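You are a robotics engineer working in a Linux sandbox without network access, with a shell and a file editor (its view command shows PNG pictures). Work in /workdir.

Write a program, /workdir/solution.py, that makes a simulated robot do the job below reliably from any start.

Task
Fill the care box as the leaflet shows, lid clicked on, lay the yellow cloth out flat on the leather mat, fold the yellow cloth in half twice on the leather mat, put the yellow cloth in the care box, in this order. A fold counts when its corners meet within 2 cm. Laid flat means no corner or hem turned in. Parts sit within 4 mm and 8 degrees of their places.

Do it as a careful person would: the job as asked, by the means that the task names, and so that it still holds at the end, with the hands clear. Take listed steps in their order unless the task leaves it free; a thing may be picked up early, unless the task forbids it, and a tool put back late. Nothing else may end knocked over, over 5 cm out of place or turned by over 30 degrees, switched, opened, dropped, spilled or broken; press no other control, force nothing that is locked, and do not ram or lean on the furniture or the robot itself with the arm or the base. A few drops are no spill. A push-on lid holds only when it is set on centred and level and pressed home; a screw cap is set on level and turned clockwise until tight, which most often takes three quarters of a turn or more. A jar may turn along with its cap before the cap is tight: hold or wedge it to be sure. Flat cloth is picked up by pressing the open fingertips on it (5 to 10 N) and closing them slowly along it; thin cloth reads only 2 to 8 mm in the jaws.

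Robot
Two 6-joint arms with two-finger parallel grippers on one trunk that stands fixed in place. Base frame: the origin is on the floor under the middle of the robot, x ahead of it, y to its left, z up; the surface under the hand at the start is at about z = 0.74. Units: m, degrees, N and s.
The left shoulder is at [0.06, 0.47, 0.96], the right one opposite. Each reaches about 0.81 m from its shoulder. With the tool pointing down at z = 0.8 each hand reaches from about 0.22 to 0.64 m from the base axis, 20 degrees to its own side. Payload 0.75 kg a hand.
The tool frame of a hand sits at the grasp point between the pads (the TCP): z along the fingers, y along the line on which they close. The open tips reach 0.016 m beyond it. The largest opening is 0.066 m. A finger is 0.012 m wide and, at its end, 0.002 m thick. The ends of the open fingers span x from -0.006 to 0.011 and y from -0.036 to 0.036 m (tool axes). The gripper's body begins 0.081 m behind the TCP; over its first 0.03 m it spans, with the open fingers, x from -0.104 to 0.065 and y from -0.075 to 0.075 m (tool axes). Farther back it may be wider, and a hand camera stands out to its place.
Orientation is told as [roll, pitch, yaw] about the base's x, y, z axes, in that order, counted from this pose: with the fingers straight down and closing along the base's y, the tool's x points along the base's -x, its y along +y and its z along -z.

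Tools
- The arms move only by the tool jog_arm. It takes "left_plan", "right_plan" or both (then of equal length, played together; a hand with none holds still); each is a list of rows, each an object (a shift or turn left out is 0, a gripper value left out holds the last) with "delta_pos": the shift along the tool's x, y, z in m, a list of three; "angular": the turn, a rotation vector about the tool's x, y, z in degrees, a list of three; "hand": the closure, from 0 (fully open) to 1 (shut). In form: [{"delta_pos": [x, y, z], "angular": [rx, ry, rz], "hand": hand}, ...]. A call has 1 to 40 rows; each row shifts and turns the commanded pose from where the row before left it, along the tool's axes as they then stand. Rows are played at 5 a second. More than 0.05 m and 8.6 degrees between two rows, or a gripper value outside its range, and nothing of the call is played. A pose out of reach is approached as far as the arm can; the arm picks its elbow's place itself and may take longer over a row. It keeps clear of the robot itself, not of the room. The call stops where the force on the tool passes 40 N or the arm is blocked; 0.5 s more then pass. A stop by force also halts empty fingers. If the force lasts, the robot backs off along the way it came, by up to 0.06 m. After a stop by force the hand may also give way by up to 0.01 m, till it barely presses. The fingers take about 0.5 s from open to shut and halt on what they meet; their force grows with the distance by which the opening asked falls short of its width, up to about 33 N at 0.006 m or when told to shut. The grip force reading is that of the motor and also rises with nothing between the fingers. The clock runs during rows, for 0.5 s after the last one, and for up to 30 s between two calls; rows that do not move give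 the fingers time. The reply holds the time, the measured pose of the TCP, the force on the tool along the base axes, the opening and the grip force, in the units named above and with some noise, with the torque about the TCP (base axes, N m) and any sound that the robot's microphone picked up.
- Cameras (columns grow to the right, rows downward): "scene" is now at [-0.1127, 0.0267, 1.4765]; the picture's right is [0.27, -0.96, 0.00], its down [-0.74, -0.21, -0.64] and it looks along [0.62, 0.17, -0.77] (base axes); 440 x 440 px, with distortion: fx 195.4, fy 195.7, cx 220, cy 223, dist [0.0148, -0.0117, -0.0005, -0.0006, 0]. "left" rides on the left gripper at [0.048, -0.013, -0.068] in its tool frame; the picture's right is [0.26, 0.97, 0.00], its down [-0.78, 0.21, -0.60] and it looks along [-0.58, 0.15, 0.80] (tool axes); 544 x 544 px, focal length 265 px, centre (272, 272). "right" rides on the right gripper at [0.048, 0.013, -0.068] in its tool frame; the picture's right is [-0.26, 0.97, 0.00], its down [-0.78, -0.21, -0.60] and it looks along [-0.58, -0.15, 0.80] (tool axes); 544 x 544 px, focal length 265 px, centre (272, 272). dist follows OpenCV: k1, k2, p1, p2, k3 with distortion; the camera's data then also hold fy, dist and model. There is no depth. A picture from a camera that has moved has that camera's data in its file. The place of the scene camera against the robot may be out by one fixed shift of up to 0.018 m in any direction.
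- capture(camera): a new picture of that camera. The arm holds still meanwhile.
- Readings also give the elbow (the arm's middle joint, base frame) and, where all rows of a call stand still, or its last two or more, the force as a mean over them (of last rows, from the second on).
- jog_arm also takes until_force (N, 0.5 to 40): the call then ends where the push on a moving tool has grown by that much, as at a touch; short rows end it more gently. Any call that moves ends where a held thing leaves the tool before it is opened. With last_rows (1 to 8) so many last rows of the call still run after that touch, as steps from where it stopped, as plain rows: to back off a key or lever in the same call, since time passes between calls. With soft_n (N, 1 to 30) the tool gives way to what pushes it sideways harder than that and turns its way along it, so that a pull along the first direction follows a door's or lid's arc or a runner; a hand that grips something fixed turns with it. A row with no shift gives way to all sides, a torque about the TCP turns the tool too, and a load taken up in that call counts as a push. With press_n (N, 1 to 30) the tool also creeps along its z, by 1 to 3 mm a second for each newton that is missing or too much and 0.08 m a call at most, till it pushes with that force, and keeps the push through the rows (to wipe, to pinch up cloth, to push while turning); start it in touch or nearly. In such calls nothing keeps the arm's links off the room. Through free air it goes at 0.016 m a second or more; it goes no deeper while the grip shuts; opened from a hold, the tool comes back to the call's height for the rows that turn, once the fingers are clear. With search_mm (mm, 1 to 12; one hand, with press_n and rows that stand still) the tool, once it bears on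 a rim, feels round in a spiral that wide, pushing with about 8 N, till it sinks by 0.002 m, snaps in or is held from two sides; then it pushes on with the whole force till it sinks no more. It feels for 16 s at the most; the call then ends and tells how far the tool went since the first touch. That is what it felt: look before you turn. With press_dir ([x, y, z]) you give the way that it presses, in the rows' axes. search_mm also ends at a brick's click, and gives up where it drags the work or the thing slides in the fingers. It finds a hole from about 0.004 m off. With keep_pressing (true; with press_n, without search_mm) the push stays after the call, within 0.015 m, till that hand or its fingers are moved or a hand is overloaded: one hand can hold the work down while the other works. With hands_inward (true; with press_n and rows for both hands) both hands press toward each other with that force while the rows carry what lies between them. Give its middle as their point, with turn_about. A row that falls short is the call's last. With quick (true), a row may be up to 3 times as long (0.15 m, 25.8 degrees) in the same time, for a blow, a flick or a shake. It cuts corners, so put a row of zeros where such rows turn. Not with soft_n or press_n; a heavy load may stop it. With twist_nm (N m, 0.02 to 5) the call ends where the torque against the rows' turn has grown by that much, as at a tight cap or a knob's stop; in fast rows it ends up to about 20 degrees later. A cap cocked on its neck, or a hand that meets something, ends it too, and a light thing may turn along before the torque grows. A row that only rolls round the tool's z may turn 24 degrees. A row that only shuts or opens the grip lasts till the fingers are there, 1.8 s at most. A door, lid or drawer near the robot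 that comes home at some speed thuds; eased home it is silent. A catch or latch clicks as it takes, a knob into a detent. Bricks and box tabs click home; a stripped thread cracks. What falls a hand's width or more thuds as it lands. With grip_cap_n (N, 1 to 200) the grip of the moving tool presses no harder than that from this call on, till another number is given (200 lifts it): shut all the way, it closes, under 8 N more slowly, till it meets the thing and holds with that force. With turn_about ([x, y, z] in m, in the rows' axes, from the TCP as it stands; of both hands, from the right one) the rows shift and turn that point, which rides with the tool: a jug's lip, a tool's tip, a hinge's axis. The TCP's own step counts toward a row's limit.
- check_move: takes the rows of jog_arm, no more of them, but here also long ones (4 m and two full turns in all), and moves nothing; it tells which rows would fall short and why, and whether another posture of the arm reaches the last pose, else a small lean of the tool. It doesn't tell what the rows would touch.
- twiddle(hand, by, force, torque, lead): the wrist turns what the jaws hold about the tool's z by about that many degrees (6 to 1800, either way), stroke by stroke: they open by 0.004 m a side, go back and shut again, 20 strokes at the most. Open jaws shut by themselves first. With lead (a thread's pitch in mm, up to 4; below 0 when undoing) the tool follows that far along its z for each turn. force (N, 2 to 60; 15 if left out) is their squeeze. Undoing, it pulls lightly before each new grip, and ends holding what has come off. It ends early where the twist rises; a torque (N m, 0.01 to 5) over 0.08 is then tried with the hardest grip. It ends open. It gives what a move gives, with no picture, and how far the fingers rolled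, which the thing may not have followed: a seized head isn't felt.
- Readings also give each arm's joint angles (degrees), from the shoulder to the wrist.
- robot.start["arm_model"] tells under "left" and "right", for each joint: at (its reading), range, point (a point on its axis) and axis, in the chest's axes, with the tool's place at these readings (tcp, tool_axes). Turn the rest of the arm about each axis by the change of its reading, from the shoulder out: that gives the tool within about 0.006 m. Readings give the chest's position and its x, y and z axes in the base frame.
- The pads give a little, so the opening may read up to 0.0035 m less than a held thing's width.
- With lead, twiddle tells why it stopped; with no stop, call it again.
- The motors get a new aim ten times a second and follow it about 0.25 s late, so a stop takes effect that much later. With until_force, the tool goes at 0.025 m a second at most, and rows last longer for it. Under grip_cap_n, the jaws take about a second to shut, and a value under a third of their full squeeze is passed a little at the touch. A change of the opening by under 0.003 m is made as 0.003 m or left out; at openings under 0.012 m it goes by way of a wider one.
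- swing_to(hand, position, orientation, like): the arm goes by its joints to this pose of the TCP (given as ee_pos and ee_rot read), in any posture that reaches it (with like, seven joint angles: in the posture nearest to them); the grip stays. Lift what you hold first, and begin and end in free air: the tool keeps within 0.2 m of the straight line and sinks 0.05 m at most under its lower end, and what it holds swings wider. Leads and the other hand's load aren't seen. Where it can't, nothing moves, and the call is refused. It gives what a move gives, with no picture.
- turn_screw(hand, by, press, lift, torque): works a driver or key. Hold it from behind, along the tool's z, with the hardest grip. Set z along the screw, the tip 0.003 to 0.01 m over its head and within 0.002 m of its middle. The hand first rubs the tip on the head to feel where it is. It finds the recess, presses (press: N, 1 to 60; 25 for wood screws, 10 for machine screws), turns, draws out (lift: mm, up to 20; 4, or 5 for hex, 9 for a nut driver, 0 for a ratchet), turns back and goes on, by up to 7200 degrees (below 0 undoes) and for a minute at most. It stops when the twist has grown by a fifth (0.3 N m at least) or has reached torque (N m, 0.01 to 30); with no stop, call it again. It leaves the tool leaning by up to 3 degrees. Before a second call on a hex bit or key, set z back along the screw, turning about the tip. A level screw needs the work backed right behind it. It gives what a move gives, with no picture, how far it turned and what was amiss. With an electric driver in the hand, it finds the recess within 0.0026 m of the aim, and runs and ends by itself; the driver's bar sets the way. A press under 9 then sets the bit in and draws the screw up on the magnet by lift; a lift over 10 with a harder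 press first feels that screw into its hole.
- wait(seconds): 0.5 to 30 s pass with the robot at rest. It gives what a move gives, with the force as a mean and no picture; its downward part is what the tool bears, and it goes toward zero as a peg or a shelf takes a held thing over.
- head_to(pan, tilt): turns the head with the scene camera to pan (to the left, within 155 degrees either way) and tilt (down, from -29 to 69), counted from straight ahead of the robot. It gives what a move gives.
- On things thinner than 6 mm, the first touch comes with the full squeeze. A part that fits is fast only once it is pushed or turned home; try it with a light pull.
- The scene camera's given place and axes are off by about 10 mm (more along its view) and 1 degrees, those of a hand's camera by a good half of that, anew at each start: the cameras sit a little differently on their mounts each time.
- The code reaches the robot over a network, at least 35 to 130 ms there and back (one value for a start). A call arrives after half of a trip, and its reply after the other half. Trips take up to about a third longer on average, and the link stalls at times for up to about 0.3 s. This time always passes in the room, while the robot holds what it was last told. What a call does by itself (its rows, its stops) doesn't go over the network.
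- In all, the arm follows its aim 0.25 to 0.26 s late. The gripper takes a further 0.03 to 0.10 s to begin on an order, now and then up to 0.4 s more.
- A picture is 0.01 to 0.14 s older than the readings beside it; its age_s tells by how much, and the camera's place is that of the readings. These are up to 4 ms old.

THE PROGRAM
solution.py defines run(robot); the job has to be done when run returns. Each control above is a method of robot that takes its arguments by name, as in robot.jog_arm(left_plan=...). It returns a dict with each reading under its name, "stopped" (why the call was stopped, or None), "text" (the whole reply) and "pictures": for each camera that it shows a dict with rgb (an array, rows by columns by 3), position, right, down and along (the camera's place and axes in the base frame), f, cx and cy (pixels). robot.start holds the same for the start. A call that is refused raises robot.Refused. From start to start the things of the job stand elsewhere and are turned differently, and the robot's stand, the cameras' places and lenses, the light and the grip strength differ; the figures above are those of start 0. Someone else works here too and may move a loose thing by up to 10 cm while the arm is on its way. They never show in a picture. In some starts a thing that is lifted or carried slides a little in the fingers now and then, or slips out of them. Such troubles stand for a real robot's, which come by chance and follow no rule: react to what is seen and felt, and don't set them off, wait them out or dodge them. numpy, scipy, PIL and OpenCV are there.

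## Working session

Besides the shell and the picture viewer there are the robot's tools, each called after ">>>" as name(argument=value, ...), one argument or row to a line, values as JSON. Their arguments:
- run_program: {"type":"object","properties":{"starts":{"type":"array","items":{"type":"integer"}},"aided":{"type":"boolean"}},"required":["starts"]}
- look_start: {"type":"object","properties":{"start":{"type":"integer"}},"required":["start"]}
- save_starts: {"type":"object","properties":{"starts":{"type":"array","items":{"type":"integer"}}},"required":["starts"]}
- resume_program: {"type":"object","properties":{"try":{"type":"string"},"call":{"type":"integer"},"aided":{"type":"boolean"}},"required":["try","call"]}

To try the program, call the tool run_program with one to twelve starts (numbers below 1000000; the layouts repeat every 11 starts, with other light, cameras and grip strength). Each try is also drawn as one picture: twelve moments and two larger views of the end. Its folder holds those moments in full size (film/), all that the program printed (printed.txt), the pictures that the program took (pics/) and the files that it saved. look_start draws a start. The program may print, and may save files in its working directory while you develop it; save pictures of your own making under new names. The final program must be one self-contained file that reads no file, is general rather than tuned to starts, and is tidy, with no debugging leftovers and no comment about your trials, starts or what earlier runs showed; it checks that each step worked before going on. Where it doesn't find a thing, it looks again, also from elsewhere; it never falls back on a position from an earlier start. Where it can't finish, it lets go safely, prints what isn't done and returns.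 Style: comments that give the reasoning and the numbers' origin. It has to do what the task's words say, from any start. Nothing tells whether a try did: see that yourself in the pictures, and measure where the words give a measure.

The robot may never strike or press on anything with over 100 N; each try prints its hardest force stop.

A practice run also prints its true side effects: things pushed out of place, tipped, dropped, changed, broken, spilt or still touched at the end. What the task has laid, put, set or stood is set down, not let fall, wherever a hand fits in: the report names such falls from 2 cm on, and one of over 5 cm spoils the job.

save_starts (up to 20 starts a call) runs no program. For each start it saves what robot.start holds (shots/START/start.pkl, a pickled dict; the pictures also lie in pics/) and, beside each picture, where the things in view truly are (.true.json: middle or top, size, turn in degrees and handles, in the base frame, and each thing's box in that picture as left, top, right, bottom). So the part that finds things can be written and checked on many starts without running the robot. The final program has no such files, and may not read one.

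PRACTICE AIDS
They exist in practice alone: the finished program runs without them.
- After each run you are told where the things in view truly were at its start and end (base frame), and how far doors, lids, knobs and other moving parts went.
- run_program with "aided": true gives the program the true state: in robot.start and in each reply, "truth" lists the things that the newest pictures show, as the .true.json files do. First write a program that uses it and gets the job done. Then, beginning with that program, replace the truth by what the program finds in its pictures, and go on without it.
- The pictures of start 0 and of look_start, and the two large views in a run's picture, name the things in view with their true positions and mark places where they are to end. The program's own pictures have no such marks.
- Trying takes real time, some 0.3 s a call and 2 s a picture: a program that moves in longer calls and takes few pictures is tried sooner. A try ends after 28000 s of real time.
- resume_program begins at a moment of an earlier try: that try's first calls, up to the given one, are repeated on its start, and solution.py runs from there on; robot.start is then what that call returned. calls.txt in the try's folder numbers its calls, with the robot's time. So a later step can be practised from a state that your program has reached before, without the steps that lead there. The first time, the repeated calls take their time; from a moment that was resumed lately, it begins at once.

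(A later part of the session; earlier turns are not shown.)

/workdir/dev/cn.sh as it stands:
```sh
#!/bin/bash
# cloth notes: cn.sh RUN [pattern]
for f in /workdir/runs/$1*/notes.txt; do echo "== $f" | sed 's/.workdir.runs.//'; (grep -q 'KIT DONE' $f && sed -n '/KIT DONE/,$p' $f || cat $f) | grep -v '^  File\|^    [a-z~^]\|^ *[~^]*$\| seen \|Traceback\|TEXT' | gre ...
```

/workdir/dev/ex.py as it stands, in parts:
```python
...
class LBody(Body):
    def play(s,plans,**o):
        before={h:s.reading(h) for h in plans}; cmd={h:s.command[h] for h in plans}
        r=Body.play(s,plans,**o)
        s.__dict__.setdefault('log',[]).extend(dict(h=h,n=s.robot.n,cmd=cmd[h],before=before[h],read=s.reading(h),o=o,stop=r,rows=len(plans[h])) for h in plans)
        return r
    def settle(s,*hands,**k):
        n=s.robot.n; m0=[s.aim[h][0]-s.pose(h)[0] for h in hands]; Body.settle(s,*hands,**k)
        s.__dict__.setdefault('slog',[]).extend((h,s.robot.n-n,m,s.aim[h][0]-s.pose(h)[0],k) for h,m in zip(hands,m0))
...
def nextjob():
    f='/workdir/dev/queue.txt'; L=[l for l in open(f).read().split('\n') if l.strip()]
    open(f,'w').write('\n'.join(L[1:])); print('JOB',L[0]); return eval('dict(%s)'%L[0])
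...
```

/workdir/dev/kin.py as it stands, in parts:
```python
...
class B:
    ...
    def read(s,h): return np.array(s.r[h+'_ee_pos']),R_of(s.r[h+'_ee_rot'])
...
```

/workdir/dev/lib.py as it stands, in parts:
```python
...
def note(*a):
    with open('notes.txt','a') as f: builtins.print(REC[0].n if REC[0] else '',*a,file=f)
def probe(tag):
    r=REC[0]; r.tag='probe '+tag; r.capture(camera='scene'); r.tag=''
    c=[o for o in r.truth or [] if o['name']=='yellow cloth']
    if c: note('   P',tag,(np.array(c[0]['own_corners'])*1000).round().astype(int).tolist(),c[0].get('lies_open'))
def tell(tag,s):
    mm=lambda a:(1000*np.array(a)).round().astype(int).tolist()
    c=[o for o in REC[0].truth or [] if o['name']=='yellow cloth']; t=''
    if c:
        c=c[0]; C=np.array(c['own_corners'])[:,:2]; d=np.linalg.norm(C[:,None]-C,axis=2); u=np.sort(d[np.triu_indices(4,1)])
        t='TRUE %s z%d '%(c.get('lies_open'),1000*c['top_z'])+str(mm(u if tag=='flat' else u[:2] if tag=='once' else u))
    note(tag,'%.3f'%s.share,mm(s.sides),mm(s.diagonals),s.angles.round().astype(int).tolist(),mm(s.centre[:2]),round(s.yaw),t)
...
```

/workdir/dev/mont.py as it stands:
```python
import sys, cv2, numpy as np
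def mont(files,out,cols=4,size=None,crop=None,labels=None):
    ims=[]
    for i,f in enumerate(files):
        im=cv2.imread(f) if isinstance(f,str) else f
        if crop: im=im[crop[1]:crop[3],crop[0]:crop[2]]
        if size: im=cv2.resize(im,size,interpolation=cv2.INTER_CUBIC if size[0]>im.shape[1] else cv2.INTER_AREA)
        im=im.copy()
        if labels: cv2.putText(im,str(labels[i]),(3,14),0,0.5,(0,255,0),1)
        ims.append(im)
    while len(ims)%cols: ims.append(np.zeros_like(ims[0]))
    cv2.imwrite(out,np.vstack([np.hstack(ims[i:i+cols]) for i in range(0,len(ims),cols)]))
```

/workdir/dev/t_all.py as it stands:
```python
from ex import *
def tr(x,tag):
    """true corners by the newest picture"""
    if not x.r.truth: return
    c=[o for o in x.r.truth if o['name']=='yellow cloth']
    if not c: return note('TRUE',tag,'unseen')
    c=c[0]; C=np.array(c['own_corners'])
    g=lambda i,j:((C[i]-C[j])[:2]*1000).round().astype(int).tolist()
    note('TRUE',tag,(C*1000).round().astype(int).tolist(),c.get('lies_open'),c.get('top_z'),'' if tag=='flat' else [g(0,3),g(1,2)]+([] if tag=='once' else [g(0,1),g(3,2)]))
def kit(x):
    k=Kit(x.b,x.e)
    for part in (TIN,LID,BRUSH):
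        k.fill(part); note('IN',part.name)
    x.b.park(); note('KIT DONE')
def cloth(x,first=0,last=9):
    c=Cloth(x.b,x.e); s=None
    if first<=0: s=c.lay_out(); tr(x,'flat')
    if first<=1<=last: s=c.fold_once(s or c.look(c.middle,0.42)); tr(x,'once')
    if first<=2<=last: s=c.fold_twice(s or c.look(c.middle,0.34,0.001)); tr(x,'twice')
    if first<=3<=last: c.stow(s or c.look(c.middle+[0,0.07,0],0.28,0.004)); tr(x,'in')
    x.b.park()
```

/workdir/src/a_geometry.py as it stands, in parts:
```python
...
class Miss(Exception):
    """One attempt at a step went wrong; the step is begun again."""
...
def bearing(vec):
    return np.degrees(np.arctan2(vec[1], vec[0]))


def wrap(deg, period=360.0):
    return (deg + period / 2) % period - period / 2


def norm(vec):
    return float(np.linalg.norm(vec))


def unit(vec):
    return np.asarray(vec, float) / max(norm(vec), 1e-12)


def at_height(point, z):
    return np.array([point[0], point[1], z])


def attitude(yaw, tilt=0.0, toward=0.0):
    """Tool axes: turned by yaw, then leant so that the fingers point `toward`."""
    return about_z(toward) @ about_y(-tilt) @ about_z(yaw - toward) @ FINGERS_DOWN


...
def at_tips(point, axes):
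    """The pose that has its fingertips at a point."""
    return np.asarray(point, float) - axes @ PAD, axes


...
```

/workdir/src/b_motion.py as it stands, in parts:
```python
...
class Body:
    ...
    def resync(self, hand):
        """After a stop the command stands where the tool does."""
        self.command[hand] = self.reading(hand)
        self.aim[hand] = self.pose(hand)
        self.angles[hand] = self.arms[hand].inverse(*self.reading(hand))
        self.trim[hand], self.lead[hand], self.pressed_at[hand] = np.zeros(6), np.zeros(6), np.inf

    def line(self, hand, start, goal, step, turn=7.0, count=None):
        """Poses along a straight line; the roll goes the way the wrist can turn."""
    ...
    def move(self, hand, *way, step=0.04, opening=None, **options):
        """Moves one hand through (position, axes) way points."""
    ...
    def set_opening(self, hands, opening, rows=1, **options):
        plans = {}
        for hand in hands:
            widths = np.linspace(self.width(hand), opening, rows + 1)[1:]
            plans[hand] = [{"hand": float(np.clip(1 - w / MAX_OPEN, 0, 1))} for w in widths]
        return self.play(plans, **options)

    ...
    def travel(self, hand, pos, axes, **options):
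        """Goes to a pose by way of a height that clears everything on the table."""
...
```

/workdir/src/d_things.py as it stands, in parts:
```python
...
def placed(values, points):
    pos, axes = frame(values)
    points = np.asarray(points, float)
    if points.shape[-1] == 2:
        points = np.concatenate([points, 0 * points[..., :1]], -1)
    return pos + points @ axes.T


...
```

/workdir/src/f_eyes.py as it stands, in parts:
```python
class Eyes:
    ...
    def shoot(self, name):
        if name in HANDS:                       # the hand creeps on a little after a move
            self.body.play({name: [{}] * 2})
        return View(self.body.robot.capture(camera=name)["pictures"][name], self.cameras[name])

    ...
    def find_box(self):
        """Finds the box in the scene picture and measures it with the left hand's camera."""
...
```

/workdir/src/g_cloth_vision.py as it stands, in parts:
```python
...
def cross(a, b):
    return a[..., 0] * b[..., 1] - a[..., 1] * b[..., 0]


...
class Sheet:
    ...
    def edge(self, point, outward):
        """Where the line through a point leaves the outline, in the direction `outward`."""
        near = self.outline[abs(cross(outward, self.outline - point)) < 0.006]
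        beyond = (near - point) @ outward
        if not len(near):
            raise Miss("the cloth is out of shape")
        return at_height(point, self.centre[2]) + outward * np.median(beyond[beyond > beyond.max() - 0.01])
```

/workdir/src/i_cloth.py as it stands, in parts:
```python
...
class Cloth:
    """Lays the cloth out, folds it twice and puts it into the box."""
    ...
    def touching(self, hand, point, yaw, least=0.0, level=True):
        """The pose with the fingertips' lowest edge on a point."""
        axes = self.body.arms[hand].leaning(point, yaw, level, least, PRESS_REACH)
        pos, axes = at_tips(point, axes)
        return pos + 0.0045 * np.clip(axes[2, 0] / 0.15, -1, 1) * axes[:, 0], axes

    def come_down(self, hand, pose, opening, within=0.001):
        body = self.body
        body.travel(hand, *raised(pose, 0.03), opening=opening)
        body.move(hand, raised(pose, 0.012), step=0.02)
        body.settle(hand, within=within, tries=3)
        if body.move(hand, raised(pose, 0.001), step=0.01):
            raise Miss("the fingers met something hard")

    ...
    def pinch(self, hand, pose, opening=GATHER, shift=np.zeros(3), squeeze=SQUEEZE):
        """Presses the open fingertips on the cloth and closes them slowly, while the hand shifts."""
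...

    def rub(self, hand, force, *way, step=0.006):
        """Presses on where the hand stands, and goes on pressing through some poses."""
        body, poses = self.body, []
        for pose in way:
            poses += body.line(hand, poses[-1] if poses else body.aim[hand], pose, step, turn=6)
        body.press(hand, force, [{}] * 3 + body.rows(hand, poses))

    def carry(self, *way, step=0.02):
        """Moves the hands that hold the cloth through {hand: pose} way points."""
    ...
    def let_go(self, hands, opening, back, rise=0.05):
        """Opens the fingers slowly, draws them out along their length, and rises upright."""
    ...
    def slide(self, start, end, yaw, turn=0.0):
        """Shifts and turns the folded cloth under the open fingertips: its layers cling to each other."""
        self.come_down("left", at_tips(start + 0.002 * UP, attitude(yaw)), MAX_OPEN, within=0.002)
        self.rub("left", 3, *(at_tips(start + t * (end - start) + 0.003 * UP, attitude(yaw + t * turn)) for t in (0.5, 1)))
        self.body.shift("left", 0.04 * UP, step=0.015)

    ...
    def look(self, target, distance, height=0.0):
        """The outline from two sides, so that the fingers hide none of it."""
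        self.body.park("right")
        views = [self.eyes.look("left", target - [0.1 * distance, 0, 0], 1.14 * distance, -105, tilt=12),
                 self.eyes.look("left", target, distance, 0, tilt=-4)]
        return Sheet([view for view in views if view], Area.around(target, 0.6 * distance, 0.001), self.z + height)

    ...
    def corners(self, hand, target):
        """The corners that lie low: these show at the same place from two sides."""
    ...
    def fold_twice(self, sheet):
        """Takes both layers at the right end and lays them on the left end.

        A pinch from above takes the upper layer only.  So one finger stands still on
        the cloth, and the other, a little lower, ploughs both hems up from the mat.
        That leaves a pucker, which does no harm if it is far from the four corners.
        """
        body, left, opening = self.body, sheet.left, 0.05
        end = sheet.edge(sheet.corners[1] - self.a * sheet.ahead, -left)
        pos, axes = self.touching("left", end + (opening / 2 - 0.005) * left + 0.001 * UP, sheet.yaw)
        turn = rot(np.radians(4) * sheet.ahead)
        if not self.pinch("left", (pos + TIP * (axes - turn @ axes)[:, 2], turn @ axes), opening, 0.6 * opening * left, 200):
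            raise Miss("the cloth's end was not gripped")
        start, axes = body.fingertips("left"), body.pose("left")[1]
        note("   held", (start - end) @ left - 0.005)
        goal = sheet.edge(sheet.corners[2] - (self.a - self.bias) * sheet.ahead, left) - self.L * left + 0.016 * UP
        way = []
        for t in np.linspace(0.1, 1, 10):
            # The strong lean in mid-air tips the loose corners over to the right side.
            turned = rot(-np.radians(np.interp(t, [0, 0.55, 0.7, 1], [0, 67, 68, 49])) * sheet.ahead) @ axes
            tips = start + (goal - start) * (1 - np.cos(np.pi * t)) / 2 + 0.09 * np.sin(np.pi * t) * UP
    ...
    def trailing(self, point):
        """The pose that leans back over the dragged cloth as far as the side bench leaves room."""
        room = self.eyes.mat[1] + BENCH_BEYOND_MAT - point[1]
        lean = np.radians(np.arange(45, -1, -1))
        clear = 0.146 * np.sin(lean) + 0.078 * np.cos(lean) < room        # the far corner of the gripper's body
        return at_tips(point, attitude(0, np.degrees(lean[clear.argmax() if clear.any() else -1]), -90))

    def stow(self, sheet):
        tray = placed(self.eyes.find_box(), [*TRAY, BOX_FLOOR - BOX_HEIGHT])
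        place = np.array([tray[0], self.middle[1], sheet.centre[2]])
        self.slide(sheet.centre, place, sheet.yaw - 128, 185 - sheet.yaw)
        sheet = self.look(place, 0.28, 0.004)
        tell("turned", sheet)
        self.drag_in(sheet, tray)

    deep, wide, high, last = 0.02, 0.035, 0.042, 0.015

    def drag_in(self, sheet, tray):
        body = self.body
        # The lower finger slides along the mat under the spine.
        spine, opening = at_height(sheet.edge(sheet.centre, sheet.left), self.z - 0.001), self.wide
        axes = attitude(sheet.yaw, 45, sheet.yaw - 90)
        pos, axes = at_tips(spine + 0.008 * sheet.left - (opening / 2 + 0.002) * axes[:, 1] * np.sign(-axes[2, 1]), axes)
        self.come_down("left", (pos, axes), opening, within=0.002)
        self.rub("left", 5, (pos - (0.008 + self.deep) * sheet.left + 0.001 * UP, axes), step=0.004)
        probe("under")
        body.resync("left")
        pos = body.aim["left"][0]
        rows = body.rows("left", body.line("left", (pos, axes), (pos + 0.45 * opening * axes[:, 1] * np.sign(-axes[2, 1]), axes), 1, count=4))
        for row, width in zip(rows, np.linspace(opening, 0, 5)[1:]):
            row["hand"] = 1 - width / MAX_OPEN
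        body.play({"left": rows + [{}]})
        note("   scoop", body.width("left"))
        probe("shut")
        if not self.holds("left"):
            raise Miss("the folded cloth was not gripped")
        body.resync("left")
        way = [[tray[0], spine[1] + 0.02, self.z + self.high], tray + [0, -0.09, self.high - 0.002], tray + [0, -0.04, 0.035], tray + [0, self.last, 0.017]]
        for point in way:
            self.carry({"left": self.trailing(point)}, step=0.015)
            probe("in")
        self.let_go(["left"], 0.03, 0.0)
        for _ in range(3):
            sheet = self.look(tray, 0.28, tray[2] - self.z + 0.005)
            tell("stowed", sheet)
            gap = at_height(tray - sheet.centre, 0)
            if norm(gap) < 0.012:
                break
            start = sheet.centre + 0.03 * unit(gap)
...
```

```bash
cd /workdir; dev/cn.sh 091 . 170
```

```text
== 091_start2/notes.txt
11 turned 0.248 [143, 142, 146, 144] [203, 203] [107, 101, 92, 106] [413, 187] 1 TRUE 0.26 z762 [4, 6, 6, 8, 9, 12]
18    P under [[337, 98, 744], [334, 105, 745], [332, 109, 745], [339, 104, 743]] 0.27
19    scoop 0.0027
20    P shut [[336, 94, 744], [332, 103, 746], [330, 112, 745], [338, 100, 743]] 0.26
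22    P in [[342, 144, 744], [341, 154, 747], [336, 168, 746], [344, 150, 743]] 0.26
24    P in [[347, 263, 745], [346, 273, 747], [337, 293, 745], [349, 269, 743]] 0.26
26    P in [[346, 315, 743], [345, 325, 746], [335, 345, 745], [348, 320, 743]] 0.26
28    P in [[341, 370, 764], [341, 383, 775], [331, 406, 765], [343, 372, 760]] 0.28
37 stowed 0.279 [184, 149, 141, 135] [213, 215] [16, 117, 99, 110] [416, 441] 2 TRUE 0.28 z781 [3, 11, 13, 25, 36, 38]
50 stowed 0.268 [145, 142, 142, 159] [205, 212] [104, 99, 100, 110] [413, 502] 3 TRUE 0.28 z764 [2, 10, 10, 27, 37, 38]
50 TRUE in [[339, 423, 748], [338, 433, 750], [327, 458, 748], [341, 423, 746]] 0.28 0.764 [[-2, 0], [11, -25], [1, -10], [14, -35]]
```

```bash
cd /workdir; python3 - <<'E'
s=open('src/i_cloth.py').read()
s=s.replace("deep, wide, high, last = 0.02, 0.035, 0.042, 0.015","deep, wide, high, last, side, push = 0.02, 0.035, 0.042, 0.015, 0.04, 0.0")
s=s.replace("at_height(sheet.edge(sheet.centre, sheet.left), self.z - 0.001), self.wide","at_height(sheet.edge(sheet.centre - self.side * sheet.ahead, sheet.left), self.z - 0.001), self.wide")
s=s.replace("(pos + 0.45 * opening * axes[:, 1] * np.sign(-axes[2, 1]), axes), 1, count=4))","(pos + 0.45 * opening * axes[:, 1] * np.sign(-axes[2, 1]) - self.push * sheet.left, axes), 1, count=4))")
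s=s.replace('''self.carry({"left": self.trailing(point)}, step=0.015)
            probe("in")''','''self.carry({"left": self.trailing(np.array(point) - [self.side, 0, 0])}, step=0.015)
            probe("in")''')
open('src/i_cloth.py','w').write(s)
s=open('dev/lib.py').read()
s=s.replace("""    if c: note('   P',tag,(np.array(c[0]['own_corners'])*1000).round().astype(int).tolist(),c[0].get('lies_open'))""","""    if c:
        C=np.array(c[0]['own_corners'])*1000; note('   P',tag,C[3].round().astype(int).tolist(),'rel ABC',(C[:3]-C[3]).round().astype(int).tolist(),c[0].get('lies_open'))""")
open('dev/lib.py','w').write(s)
E
printf 'side=0.04\nside=0.04,push=0.02,deep=0.012\n' > dev/queue.txt
```

```text
(no output)
```

>>> resume_program(
  try="090_start2",
  call=445,
  aided=true,
)

```text
start 2: the program ran to its end; ended at 697 s after 51 calls; force stops 0; side effects: none; picture: runs/092_start2/film.png
truly, at the start (base frame, m): care box middle [0.457, 0.382, 0.753], turned 84.0 degrees; polish tin middle [0.476, -0.088, 0.759], turned -104.0 degrees; polish brush middle [0.615, -0.075, 0.757], turned -3.0 degrees; polish tin lid middle [0.607, -0.167, 0.745], turned 68.0 degrees; yellow cloth middle [0.389, -0.132, 0.758], its own corners [[0.358, -0.022, 0.741], [0.364, -0.124, 0.741], [0.49, -0.229, 0.741], [0.319, -0.151, 0.741]], 24% lying open; leather mat top [0.455, 0.195, 0.742], turned -90.0 degrees; care box top [0.494, 0.378, 0.747], turned 84.0 degrees; drip pan middle [0.315, -0.26, 0.745], turned -90.0 degrees; drip pan middle [0.41, -0.26, 0.745], turned -90.0 degrees; drip pan middle [0.5, -0.307, 0.745], turned -90.0 degrees; drip pan middle [0.315, -0.355, 0.745], turned -90.0 degrees; drip pan middle [0.41, -0.355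, 0.745], turned -90.0 degrees; short candle arm middle [0.585, -0.32, 0.767], turned -90.0 degrees
truly, at the end (base frame, m): care box middle [0.442, 0.503, 0.751], turned -91.0 degrees; polish tin middle [0.548, 0.568, 0.764], turned -43.0 degrees; polish brush middle [0.546, 0.458, 0.762], turned 90.0 degrees; polish tin lid middle [0.548, 0.568, 0.78], turned 146.0 degrees; yellow cloth middle [0.401, 0.505, 0.748], its own corners [[0.329, 0.428, 0.748], [0.321, 0.46, 0.747], [0.32, 0.461, 0.748], [0.332, 0.431, 0.746]], 28% lying open; leather mat top [0.455, 0.195, 0.742], turned -90.0 degrees; care box top [0.405, 0.504, 0.745], turned -91.0 degrees; flat offcut middle [0.265, 0.752, 0.888], turned -173.0 degrees; drip pan middle [0.315, -0.355, 0.745], turned -90.0 degrees; drip pan middle [0.41, -0.355, 0.745], turned -90.0 degrees; long candle arm middle [0.31, -0.595, 0.769], turned -90.0 degrees; drip pan middle [0.315, -0.26, 0.745], turned -90.0 degrees; drip pan middle [0.41, -0.26, 0.745], turned -90.0 degrees; large forged hook middle [0.07, 0.73, 0.883], turned -172.0 degrees; drip pan middle [0.5, -0.307, 0.745], turned -90.0 degrees; candlestick foot middle [0.49, -0.595, 0.819], turned -90.0 degrees
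JOB side=0.04
```

>>> resume_program(
  try="090_start2",
  call=445,
  aided=true,
)

```text
start 2: the program ran to its end; ended at 697 s after 50 calls; force stops 0; side effects: none; picture: runs/093_start2/film.png
truly, at the start (base frame, m): care box middle [0.457, 0.382, 0.753], turned 84.0 degrees; polish tin middle [0.476, -0.088, 0.759], turned -104.0 degrees; polish brush middle [0.615, -0.075, 0.757], turned -3.0 degrees; polish tin lid middle [0.607, -0.167, 0.745], turned 68.0 degrees; yellow cloth middle [0.389, -0.132, 0.758], its own corners [[0.358, -0.022, 0.741], [0.364, -0.124, 0.741], [0.49, -0.229, 0.741], [0.319, -0.151, 0.741]], 24% lying open; leather mat top [0.455, 0.195, 0.742], turned -90.0 degrees; care box top [0.494, 0.378, 0.747], turned 84.0 degrees; drip pan middle [0.315, -0.26, 0.745], turned -90.0 degrees; drip pan middle [0.41, -0.26, 0.745], turned -90.0 degrees; drip pan middle [0.5, -0.307, 0.745], turned -90.0 degrees; drip pan middle [0.315, -0.355, 0.745], turned -90.0 degrees; drip pan middle [0.41, -0.355, 0.745], turned -90.0 degrees; short candle arm middle [0.585, -0.32, 0.767], turned -90.0 degrees
truly, at the end (base frame, m): care box middle [0.442, 0.503, 0.751], turned -91.0 degrees; polish tin middle [0.548, 0.568, 0.764], turned -43.0 degrees; polish brush middle [0.546, 0.458, 0.762], turned 90.0 degrees; polish tin lid middle [0.548, 0.568, 0.78], turned 146.0 degrees; yellow cloth middle [0.401, 0.501, 0.748], its own corners [[0.327, 0.426, 0.748], [0.319, 0.458, 0.747], [0.318, 0.459, 0.747], [0.331, 0.428, 0.746]], 28% lying open; leather mat top [0.455, 0.195, 0.742], turned -90.0 degrees; care box top [0.405, 0.504, 0.745], turned -91.0 degrees; flat offcut middle [0.265, 0.752,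 0.888], turned -173.0 degrees; drip pan middle [0.315, -0.355, 0.745], turned -90.0 degrees; drip pan middle [0.41, -0.355, 0.745], turned -90.0 degrees; long candle arm middle [0.31, -0.595, 0.769], turned -90.0 degrees; drip pan middle [0.315, -0.26, 0.745], turned -90.0 degrees; drip pan middle [0.41, -0.26, 0.745], turned -90.0 degrees; large forged hook middle [0.07, 0.73, 0.883], turned -172.0 degrees; drip pan middle [0.5, -0.307, 0.745], turned -90.0 degrees; candlestick foot middle [0.49, -0.595, 0.819], turned -90.0 degrees
JOB side=0.04,push=0.02,deep=0.012
```

```bash
cd /workdir; dev/cn.sh 092 . 170; dev/cn.sh 093 . 170;  python3 dev/tv.py 091,092,093 'drag_in look' 6 0.27 0.33 0.57 0.63 0.0012
```

```text
== 092_start2/notes.txt
11 turned 0.249 [143, 142, 147, 142] [203, 203] [106, 103, 91, 108] [413, 187] 2 TRUE 0.26 z762 [4, 6, 6, 8, 9, 12]
18    P under [347, 104, 743] rel ABC [[-1, -6, 1], [-5, 0, 2], [-7, 4, 2]] 0.26
19    scoop 0.0034
20    P shut [352, 97, 743] rel ABC [[-1, -7, 3], [-13, 11, 1], [-15, 15, 1]] 0.27
22    P in [334, 149, 743] rel ABC [[-2, -7, 2], [-14, 23, 1], [-16, 27, 1]] 0.27
24    P in [310, 284, 743] rel ABC [[-3, -6, 2], [-8, 27, 1], [-9, 31, 1]] 0.26
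26    P in [315, 328, 743] rel ABC [[-3, -5, 0], [-9, 29, 0], [-11, 32, 1]] 0.27
28    P in [322, 384, 767] rel ABC [[-3, -1, 7], [-10, 25, -10], [-12, 26, -9]] 0.26
37 stowed 0.280 [149, 145, 151, 162] [212, 216] [108, 114, 87, 101] [403, 442] -10 TRUE 0.27 z778 [1, 3, 27, 27, 28, 29]
51 stowed 0.270 [144, 146, 150, 159] [210, 214] [96, 102, 86, 103] [412, 500] -6 TRUE 0.28 z762 [1, 4, 31, 32, 33, 34]
51 TRUE in [[329, 428, 748], [321, 460, 747], [320, 461, 748], [332, 431, 746]] 0.28 0.762 [[-3, -3], [1, -1], [8, -32], [12, -30]]
== 093_start2/notes.txt
11 turned 0.249 [143, 142, 146, 143] [203, 203] [105, 104, 91, 107] [413, 187] 2 TRUE 0.26 z762 [4, 6, 6, 8, 9, 12]
18    P under [342, 112, 743] rel ABC [[-1, -6, 1], [-5, 1, 2], [-7, 5, 2]] 0.26
19    scoop 0.0029
20    P shut [354, 90, 743] rel ABC [[-2, -6, 3], [-14, 10, 2], [-16, 14, 1]] 0.27
22    P in [336, 144, 743] rel ABC [[-2, -5, 2], [-15, 23, 1], [-16, 27, 1]] 0.26
24    P in [318, 276, 743] rel ABC [[-3, -5, 2], [-11, 28, 1], [-11, 32, 1]] 0.26
26    P in [318, 322, 743] rel ABC [[-3, -5, 2], [-10, 29, 0], [-12, 33, 0]] 0.27
28    P in [325, 378, 757] rel ABC [[-4, -4, 5], [-11, 27, 4], [-13, 29, 4]] 0.26
37 stowed 0.263 [137, 140, 150, 159] [210, 204] [98, 117, 87, 102] [406, 440] -10 TRUE 0.27 z780 [2, 6, 29, 31, 32, 33]
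50 stowed 0.272 [144, 146, 151, 158] [210, 214] [95, 104, 84, 104] [412, 496] -7 TRUE 0.28 z761 [1, 4, 32, 33, 34, 34]
50 TRUE in [[327, 426, 748], [319, 458, 747], [318, 459, 747], [331, 428, 746]] 0.28 0.761 [[-4, -2], [1, -1], [8, -32], [13, -31]]
6
```

View /workdir/dev/m.png

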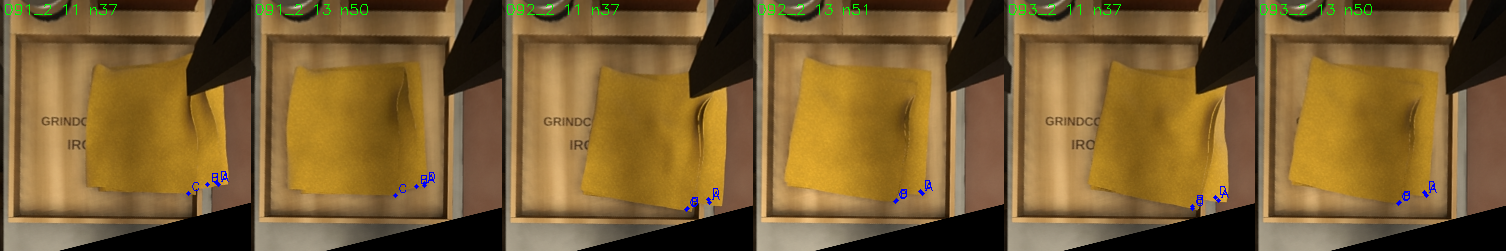

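```bash
cd /workdir; python3 - <<'E'
s=open('src/i_cloth.py').read()
a=s.index('    def rub(')
s=s[:a]+'''    def plough(self, edge, inward, thick, opening=0.05):
        """Grips all layers at an edge; a pinch from above takes only the top one.

        One finger stands still on the cloth and pins its layers.  The other, lower by
        the cloth's thickness, comes along the mat and ploughs the edge up against it.
        """
        yaw = wrap(bearing(inward) + 90, 180)
        pos, axes = self.touching("left", at_height(edge, self.z + thick / 2) + (opening / 2 - 0.005) * inward, yaw)
        turned = rot(thick / opening * np.cross(inward, UP)) @ axes
        return self.pinch("left", (pos + TIP * (axes - turned)[:, 2], turned), opening, 0.6 * opening * inward, 200)

'''+s[a:]
a=s.index('        body, left, opening = self.body, sheet.left, 0.05'); b=s.index('            raise Miss("the cloth\'s end was not gripped")')
s=s[:a]+'''        body, left = self.body, sheet.left
        end = sheet.edge(sheet.corners[1] - self.a * sheet.ahead, -left)
        if not self.plough(end, left, 0.0035):
'''+s[b:]
a=s.index('        # The lower finger slides along the mat under the spine.'); b=s.index('        way = [[tray[0], spine[1]')
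s=s[:a]+'''        spine = sheet.edge(sheet.centre - self.side * sheet.ahead, sheet.left)
        if not self.plough(spine, -sheet.left, self.thick, self.wide):
            raise Miss("the folded cloth was not gripped")
        probe("shut")
'''+s[b:]
s=s.replace("deep, wide, high, last, side, push = 0.02, 0.035, 0.042, 0.015, 0.04, 0.0","thick, wide, high, last, side, most = 0.006, 0.045, 0.042, 0.0, 0.02, 20")
s=s.replace("lean = np.radians(np.arange(45, -1, -1))","lean = np.radians(np.arange(self.most, -1, -1))")
open('src/i_cloth.py','w').write(s)
E
printf 'side=0.02\nside=0.0,wide=0.035\n' > dev/queue.txt
```

```text
(no output)
```

>>> resume_program(
  try="090_start2",
  call=445,
  aided=true,
)

```text
start 2: the program ran to its end; ended at 698 s after 51 calls; force stops 0; side effects: none; picture: runs/094_start2/film.png
truly, at the start (base frame, m): care box middle [0.457, 0.382, 0.753], turned 84.0 degrees; polish tin middle [0.476, -0.088, 0.759], turned -104.0 degrees; polish brush middle [0.615, -0.075, 0.757], turned -3.0 degrees; polish tin lid middle [0.607, -0.167, 0.745], turned 68.0 degrees; yellow cloth middle [0.389, -0.132, 0.758], its own corners [[0.358, -0.022, 0.741], [0.364, -0.124, 0.741], [0.49, -0.229, 0.741], [0.319, -0.151, 0.741]], 24% lying open; leather mat top [0.455, 0.195, 0.742], turned -90.0 degrees; care box top [0.494, 0.378, 0.747], turned 84.0 degrees; drip pan middle [0.315, -0.26, 0.745], turned -90.0 degrees; drip pan middle [0.41, -0.26, 0.745], turned -90.0 degrees; drip pan middle [0.5, -0.307, 0.745], turned -90.0 degrees; drip pan middle [0.315, -0.355, 0.745], turned -90.0 degrees; drip pan middle [0.41, -0.355, 0.745], turned -90.0 degrees; short candle arm middle [0.585, -0.32, 0.767], turned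 -90.0 degrees
truly, at the end (base frame, m): care box middle [0.442, 0.503, 0.751], turned -91.0 degrees; polish tin middle [0.548, 0.568, 0.764], turned -43.0 degrees; polish brush middle [0.546, 0.458, 0.762], turned 90.0 degrees; polish tin lid middle [0.548, 0.568, 0.78], turned 146.0 degrees; yellow cloth middle [0.401, 0.495, 0.748], its own corners [[0.33, 0.417, 0.748], [0.33, 0.436, 0.75], [0.323, 0.45, 0.747], [0.332, 0.419, 0.746]], 28% lying open; leather mat top [0.455, 0.195, 0.742], turned -90.0 degrees; care box top [0.405, 0.504, 0.745], turned -91.0 degrees; flat offcut middle [0.265, 0.752, 0.888], turned -173.0 degrees; drip pan middle [0.315, -0.355, 0.745], turned -90.0 degrees; drip pan middle [0.41, -0.355, 0.745], turned -90.0 degrees; long candle arm middle [0.31, -0.595, 0.769], turned -90.0 degrees; drip pan middle [0.315, -0.26, 0.745], turned -90.0 degrees; drip pan middle [0.41, -0.26, 0.745], turned -90.0 degrees; large forged hook middle [0.07, 0.73, 0.883], turned -172.0 degrees; drip pan middle [0.5, -0.307, 0.745], turned -90.0 degrees; candlestick foot middle [0.49, -0.595, 0.819], turned -90.0 degrees
JOB side=0.02
```

>>> resume_program(
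  try="090_start2",
  call=445,
  aided=true,
)

```text
start 2: the program ran to its end; ended at 697 s after 51 calls; force stops 0; side effects: none; picture: runs/095_start2/film.png
truly, at the start (base frame, m): care box middle [0.457, 0.382, 0.753], turned 84.0 degrees; polish tin middle [0.476, -0.088, 0.759], turned -104.0 degrees; polish brush middle [0.615, -0.075, 0.757], turned -3.0 degrees; polish tin lid middle [0.607, -0.167, 0.745], turned 68.0 degrees; yellow cloth middle [0.389, -0.132, 0.758], its own corners [[0.358, -0.022, 0.741], [0.364, -0.124, 0.741], [0.49, -0.229, 0.741], [0.319, -0.151, 0.741]], 24% lying open; leather mat top [0.455, 0.195, 0.742], turned -90.0 degrees; care box top [0.494, 0.378, 0.747], turned 84.0 degrees; drip pan middle [0.315, -0.26, 0.745], turned -90.0 degrees; drip pan middle [0.41, -0.26, 0.745], turned -90.0 degrees; drip pan middle [0.5, -0.307, 0.745], turned -90.0 degrees; drip pan middle [0.315, -0.355, 0.745], turned -90.0 degrees; drip pan middle [0.41, -0.355, 0.745], turned -90.0 degrees; short candle arm middle [0.585, -0.32, 0.767], turned -90.0 degrees
truly, at the end (base frame, m): care box middle [0.442, 0.503, 0.751], turned -91.0 degrees; polish tin middle [0.548, 0.568, 0.764], turned -43.0 degrees; polish brush middle [0.546, 0.458, 0.762], turned 90.0 degrees; polish tin lid middle [0.548, 0.568, 0.78], turned 146.0 degrees; yellow cloth middle [0.4, 0.497, 0.748], its own corners [[0.333, 0.42, 0.747], [0.331, 0.428, 0.75], [0.323, 0.447, 0.747], [0.335, 0.422, 0.746]], 27% lying open; leather mat top [0.455, 0.195, 0.742], turned -90.0 degrees; care box top [0.405, 0.504, 0.745], turned -91.0 degrees; flat offcut middle [0.265, 0.752, 0.888], turned -173.0 degrees; drip pan middle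 [0.315, -0.355, 0.745], turned -90.0 degrees; drip pan middle [0.41, -0.355, 0.745], turned -90.0 degrees; long candle arm middle [0.31, -0.595, 0.769], turned -90.0 degrees; drip pan middle [0.315, -0.26, 0.745], turned -90.0 degrees; drip pan middle [0.41, -0.26, 0.745], turned -90.0 degrees; large forged hook middle [0.07, 0.73, 0.883], turned -172.0 degrees; drip pan middle [0.5, -0.307, 0.745], turned -90.0 degrees; candlestick foot middle [0.49, -0.595, 0.819], turned -90.0 degrees
JOB side=0.0,wide=0.035
```

```bash
cd /workdir; dev/cn.sh 094 . 170; dev/cn.sh 095 . 170;  python3 dev/tv.py 094,095 'drag_in look' 6 0.27 0.33 0.57 0.63 0.0012
```

```text
== 094_start2/notes.txt
11 turned 0.249 [143, 142, 147, 143] [203, 203] [106, 103, 91, 108] [413, 187] 1 TRUE 0.26 z762 [4, 6, 6, 8, 9, 12]
17    pinch left [ 0.1  1.4 -0.2] 8
19    width 0.007
20    P shut [333, 97, 743] rel ABC [[-3, -6, 2], [-8, 5, 4], [-12, 16, 1]] 0.25
22    P in [338, 152, 743] rel ABC [[-2, -6, 1], [-7, 15, 3], [-14, 28, 0]] 0.25
24    P in [328, 283, 743] rel ABC [[-3, -6, 2], [-5, 16, 3], [-11, 29, 0]] 0.25
26    P in [332, 324, 743] rel ABC [[-2, -6, 0], [-4, 16, 3], [-11, 29, 3]] 0.26
28    P in [327, 363, 744] rel ABC [[-2, -6, 2], [-2, 12, 22], [-10, 25, 24]] 0.25
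37 stowed 0.244 [138, 129, 144, 144] [200, 192] [114, 135, 95, 109] [406, 429] 1 TRUE 0.26 z773 [5, 11, 14, 16, 25, 29]
51 stowed 0.264 [144, 144, 146, 158] [209, 209] [101, 103, 92, 106] [411, 491] -3 TRUE 0.28 z766 [3, 16, 17, 19, 32, 34]
51 TRUE in [[330, 417, 748], [330, 436, 750], [323, 450, 747], [332, 419, 746]] 0.28 0.766 [[-2, -2], [7, -14], [0, -19], [9, -31]]
== 095_start2/notes.txt
11 turned 0.249 [142, 142, 145, 144] [203, 203] [108, 103, 93, 108] [413, 187] 2 TRUE 0.26 z762 [4, 6, 6, 8, 9, 12]
18    pinch left [ 0.1 -0.4  0.2] 10
20    width 0.0066
21    P shut [341, 101, 743] rel ABC [[-1, -6, 1], [-5, 2, 4], [-8, 12, 2]] 0.26
23    P in [336, 156, 743] rel ABC [[-2, -6, 1], [-4, 2, 4], [-10, 20, 2]] 0.25
25    P in [333, 284, 743] rel ABC [[-2, -6, 1], [-5, 2, 4], [-11, 21, 1]] 0.26
27    P in [335, 326, 743] rel ABC [[-2, -6, 1], [-4, 2, 2], [-12, 22, 1]] 0.25
29    P in [334, 364, 743] rel ABC [[-3, -5, 2], [-5, 2, 11], [-12, 19, 24]] 0.25
38 stowed 0.249 [146, 147, 138, 140] [197, 206] [111, 99, 96, 110] [411, 427] -4 TRUE 0.25 z774 [5, 6, 7, 19, 23, 26]
51 stowed 0.257 [145, 144, 139, 154] [204, 207] [110, 100, 97, 107] [410, 495] 0 TRUE 0.27 z764 [3, 7, 8, 21, 28, 29]
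51 TRUE in [[333, 420, 747], [331, 428, 750], [323, 447, 747], [335, 422, 746]] 0.27 0.764 [[-2, -2], [8, -19], [2, -8], [12, -25]]
4
```

View /workdir/dev/m.png

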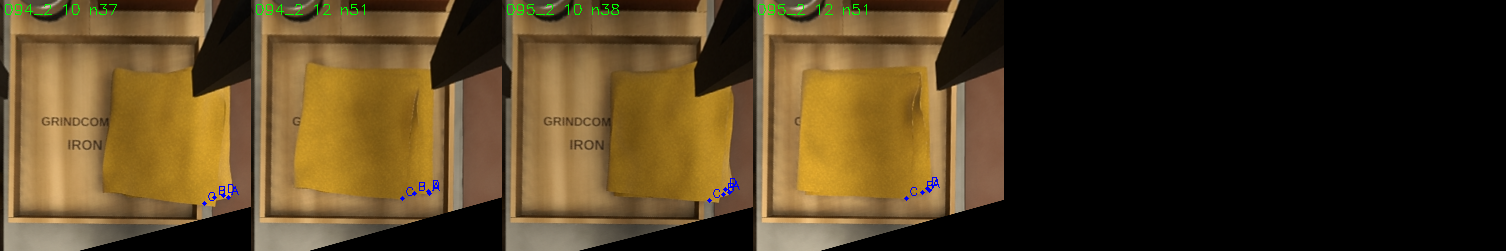

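```bash
cd /workdir; cat > dev/t_st.py <<'E'
from t_all import *
def finish(c,tray):
    for _ in range(3):
        sheet = c.look(tray, 0.28, tray[2] - c.z + 0.005); tell("stowed", sheet)
        gap = at_height(tray - sheet.centre, 0)
        if norm(gap) < 0.012 and abs(sheet.yaw)<15: break
        start = sheet.centre + 0.02 * unit(gap)
        c.slide(start, start + gap, -90+sheet.yaw/2, -sheet.yaw)
def scoop(c,sheet,tray,opening=0.024,deep=0.008,lean=48,high=0.036,side=0.0):
    body=c.body
    spine = at_height(sheet.edge(sheet.centre-side*sheet.ahead, sheet.left), c.z - 0.001)
    axes = attitude(sheet.yaw, lean, sheet.yaw - 90); low=axes[:, 1] * np.sign(-axes[2, 1])
    pos, axes = at_tips(spine + 0.015 * sheet.left - (opening / 2 + 0.002) * low, axes)
    c.come_down("left", (pos, axes), opening, within=0.002)
    c.rub("left", 4, (pos - (0.015 + deep) * sheet.left + 0.001 * UP, axes), step=0.004); probe("under")
    body.resync("left"); pos = body.aim["left"][0]
    rows = body.rows("left", body.line("left", (pos, axes), (pos + 0.3 * opening * low, axes), 1, count=4))
    for row, width in zip(rows, np.linspace(opening, 0, 5)[1:]): row["hand"] = 1 - width / MAX_OPEN
    body.play({"left": rows + [{}]}); note("   scoop", body.width("left")); probe("shut"); body.resync("left"); c.most=lean
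    for point in [[tray[0], spine[1] + 0.03, c.z + 0.015], tray+[0,-0.14,high], tray + [0, -0.09, high], tray + [0, -0.04, 0.03], tray + [0, 0.015, 0.017]]:
        c.carry({"left": c.trailing(np.array(point)-[side,0,0])}, step=0.015); probe("in")
    c.let_go(["left"], 0.03, 0.0); finish(c,tray)
def clamp(c,sheet,tray,turn=-90,over=0.036,opening=0.05,deep=0.024,inside=0.016,lean=45,high=0.045,zz=-0.004,yaw=0):
    body=c.body; edge=c.eyes.mat[0]-0.215
    place=np.array([edge-over+0.073,0.17,sheet.centre[2]])
    c.slide(sheet.centre,at_height([0.36,0.17],place[2]),sheet.yaw-60-turn/2,1.03*turn-sheet.yaw)
    sheet=c.look(at_height([0.36,0.17],place[2]),0.28,0.004); tell('turned',sheet)
    c.slide(sheet.centre+[0.015,0,0],place+[0.015,0,0],0,-sheet.yaw)
    sheet=c.look(place,0.28,0.002); tell('over',sheet); probe('over')
    corner=sheet.corners[3]; note('corner',corner)
    axes=attitude(0,lean,-90); spot=np.array([min(corner[0]+inside,edge-0.014),corner[1]-deep,c.z+zz])
    pose=at_tips(spot,axes)
    body.travel('left',pose[0]+[0,0.055,0.04],axes,opening=opening); body.move('left',(pose[0]+[0,0.05,0],axes),step=0.015); body.settle('left',within=0.002)
    body.move('left',pose,step=0.01); body.settle('left',within=0.002,tries=2); c.eyes.shoot('left')
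    body.set_opening(['left'],0,5); body.play({'left':[{}]}); note('   clamp',body.width('left')); probe('shut'); c.eyes.shoot('left'); c.most=lean
    x1=tray[0]-0.03
    c.carry({'left':at_tips(spot+[0.005,0.005,0.03],axes)},step=0.012)
    for point in [[edge+0.06,spot[1]+0.03,c.z+0.035],[x1,0.34,c.z+high],[x1,tray[1]-0.09,c.z+high],[x1,tray[1]-0.04,c.z+0.04],[x1,tray[1]+0.015,tray[2]+0.017]]:
        c.carry({"left": c.trailing(np.array(point))}, step=0.015); probe("in")
    c.let_go(["left"], 0.04, 0.0); finish(c,tray)
def go(x):
    c=Cloth(x.b,x.e); b=x.b; J=nextjob(); f=eval(J.pop('f'))
    tray=placed(x.e.find_box(),[*TRAY,BOX_FLOOR-BOX_HEIGHT])
    s=c.look(np.array([tray[0],c.middle[1],c.z]),0.28,0.004); tell('turned',s); f(c,s,tray,**J); tr(x,'in')
E
printf 'f="scoop"\nf="clamp"\n' > dev/queue.txt
```

```text
(no output)
```

>>> resume_program(
  try="090_start2",
  call=445,
  aided=true,
)

```text
start 2: the program ran to its end; ended at 656 s after 21 calls; force stops 0; side effects: care box is still touched; picture: runs/096_start2/film.png
truly, at the start (base frame, m): care box middle [0.457, 0.382, 0.753], turned 84.0 degrees; polish tin middle [0.476, -0.088, 0.759], turned -104.0 degrees; polish brush middle [0.615, -0.075, 0.757], turned -3.0 degrees; polish tin lid middle [0.607, -0.167, 0.745], turned 68.0 degrees; yellow cloth middle [0.389, -0.132, 0.758], its own corners [[0.358, -0.022, 0.741], [0.364, -0.124, 0.741], [0.49, -0.229, 0.741], [0.319, -0.151, 0.741]], 24% lying open; leather mat top [0.455, 0.195, 0.742], turned -90.0 degrees; care box top [0.494, 0.378, 0.747], turned 84.0 degrees; drip pan middle [0.315, -0.26, 0.745], turned -90.0 degrees; drip pan middle [0.41, -0.26, 0.745], turned -90.0 degrees; drip pan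 middle [0.5, -0.307, 0.745], turned -90.0 degrees; drip pan middle [0.315, -0.355, 0.745], turned -90.0 degrees; drip pan middle [0.41, -0.355, 0.745], turned -90.0 degrees; short candle arm middle [0.585, -0.32, 0.767], turned -90.0 degrees
truly, at the end (base frame, m): care box middle [0.446, 0.517, 0.751], turned -93.0 degrees; polish tin middle [0.554, 0.579, 0.764], turned -44.0 degrees; polish brush middle [0.549, 0.469, 0.762], turned 88.0 degrees; polish tin lid middle [0.554, 0.579, 0.78], turned 144.0 degrees; yellow cloth middle [0.403, 0.183, 0.745], its own corners [[0.337, 0.108, 0.744], [0.334, 0.115, 0.745], [0.332, 0.119, 0.745], [0.339, 0.114, 0.743]], 27% lying open; leather mat top [0.455, 0.195, 0.742], turned -90.0 degrees; care box top [0.409, 0.519, 0.745], turned -93.0 degrees; drip pan middle [0.315, -0.355, 0.745], turned -90.0 degrees; drip pan middle [0.41, -0.355, 0.745], turned -90.0 degrees; long candle arm middle [0.31, -0.595, 0.769], turned -90.0 degrees; drip pan middle [0.315, -0.26, 0.745], turned -90.0 degrees; drip pan middle [0.41, -0.26, 0.745], turned -90.0 degrees; drip pan middle [0.5, -0.307, 0.745], turned -90.0 degrees; care kit leaflet middle [0.798, 0.187, 0.873], turned -89.0 degrees; candlestick foot middle [0.49, -0.595, 0.819], turned -90.0 degrees; short candle arm middle [0.585, -0.32, 0.767], turned -90.0 degrees
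JOB f="scoop"
Miss('the cloth slipped')
```

>>> resume_program(
  try="090_start2",
  call=445,
  aided=true,
)

```text
start 2: the program ran to its end; ended at 696 s after 50 calls; force stops 2, the hardest at 48 N; side effects: none; picture: runs/097_start2/film.png
truly, at the start (base frame, m): care box middle [0.457, 0.382, 0.753], turned 84.0 degrees; polish tin middle [0.476, -0.088, 0.759], turned -104.0 degrees; polish brush middle [0.615, -0.075, 0.757], turned -3.0 degrees; polish tin lid middle [0.607, -0.167, 0.745], turned 68.0 degrees; yellow cloth middle [0.389, -0.132, 0.758], its own corners [[0.358, -0.022, 0.741], [0.364, -0.124, 0.741], [0.49, -0.229, 0.741], [0.319, -0.151, 0.741]], 24% lying open; leather mat top [0.455, 0.195, 0.742], turned -90.0 degrees; care box top [0.494, 0.378, 0.747], turned 84.0 degrees; drip pan middle [0.315, -0.26, 0.745], turned -90.0 degrees; drip pan middle [0.41, -0.26, 0.745], turned -90.0 degrees; drip pan middle [0.5, -0.307, 0.745], turned -90.0 degrees; drip pan middle [0.315, -0.355, 0.745], turned -90.0 degrees; drip pan middle [0.41, -0.355, 0.745], turned -90.0 degrees; short candle arm middle [0.585, -0.32, 0.767], turned -90.0 degrees
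truly, at the end (base frame, m): care box middle [0.442, 0.503, 0.751], turned -91.0 degrees; polish brush middle [0.546, 0.458, 0.762], turned 90.0 degrees; polish tin lid middle [0.548, 0.568, 0.78], turned 146.0 degrees; yellow cloth middle [0.281, 0.177, 0.741], its own corners [[0.212, 0.244, 0.725], [0.215, 0.248, 0.737], [0.219, 0.252, 0.738], [0.219, 0.242, 0.724]], 26% lying open; leather mat top [0.455, 0.195, 0.742], turned -90.0 degrees; care box top [0.405, 0.504, 0.745], turned -91.0 degrees; drip pan middle [0.315, -0.355, 0.745], turned -90.0 degrees; drip pan middle [0.41, -0.355, 0.745], turned -90.0 degrees; long candle arm middle [0.31, -0.595, 0.769], turned -90.0 degrees; drip pan middle [0.315, -0.26, 0.745], turned -90.0 degrees; drip pan middle [0.41, -0.26, 0.745], turned -90.0 degrees; drip pan middle [0.5, -0.307, 0.745], turned -90.0 degrees; candlestick foot middle [0.49, -0.595, 0.819], turned -90.0 degrees; short candle arm middle [0.585, -0.32, 0.767], turned -90.0 degrees
JOB f="clamp"
Miss('the cloth slipped')
```

```bash
cd /workdir; dev/cn.sh 096 . 170; dev/cn.sh 097 . 170;  python3 dev/tv.py 096,097 'finish look' 6 0.27 0.33 0.57 0.63 0.0012
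```

```text
== 096_start2/notes.txt
11 turned 0.248 [143, 142, 146, 144] [203, 203] [106, 102, 93, 106] [413, 187] 2 TRUE 0.26 z762 [4, 6, 6, 8, 9, 12]
18    P under [340, 116, 743] rel ABC [[-2, -7, 1], [-6, 0, 2], [-8, 4, 2]] 0.27
19    scoop 0.0
20    P shut [339, 114, 743] rel ABC [[-2, -6, 1], [-5, 1, 2], [-7, 5, 2]] 0.27
lib.Miss: the cloth slipped
== 097_start2/notes.txt
11 turned 0.248 [144, 141, 146, 143] [203, 203] [106, 103, 91, 106] [413, 187] 1 TRUE 0.26 z762 [4, 6, 6, 8, 9, 12]
25 turned 0.250 [144, 149, 142, 143] [204, 205] [101, 91, 106, 108] [369, 174] 18 TRUE 0.27 z761 [5, 6, 7, 8, 10, 13]
37 over 0.239 [119, 146, 141, 150] [189, 204] [121, 93, 107, 104] [294, 175] 0 TRUE 0.26 z754 [5, 6, 7, 7, 10, 11]
38    P over [219, 242, 724] rel ABC [[-7, 2, 1], [-4, 6, 13], [0, 10, 14]] 0.26
38 corner [0.222 0.247 0.744]
41 STOP 41 in row 1 (left hand): the force on the tool passed its limit at 44 N (the readings
42 STOP 42 in row 3 (left hand): the force on the tool passed its limit at 48 N (the readings
46    clamp 0.0
47    P shut [219, 242, 724] rel ABC [[-7, 2, 1], [-4, 6, 13], [0, 10, 14]] 0.26
lib.Miss: the cloth slippedTraceback (most recent call last):
  File "/workdir/dev/tv.py", line 21, in <module>
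    mont(ims,'/workdir/dev/m.png',cols=int(a[3]) if len(a)>3 else 5,size=ims[0].shape[1::-1],labels=lab); print(len(ims))
                                                                         ~~~^^^
IndexError: list index out of range
```

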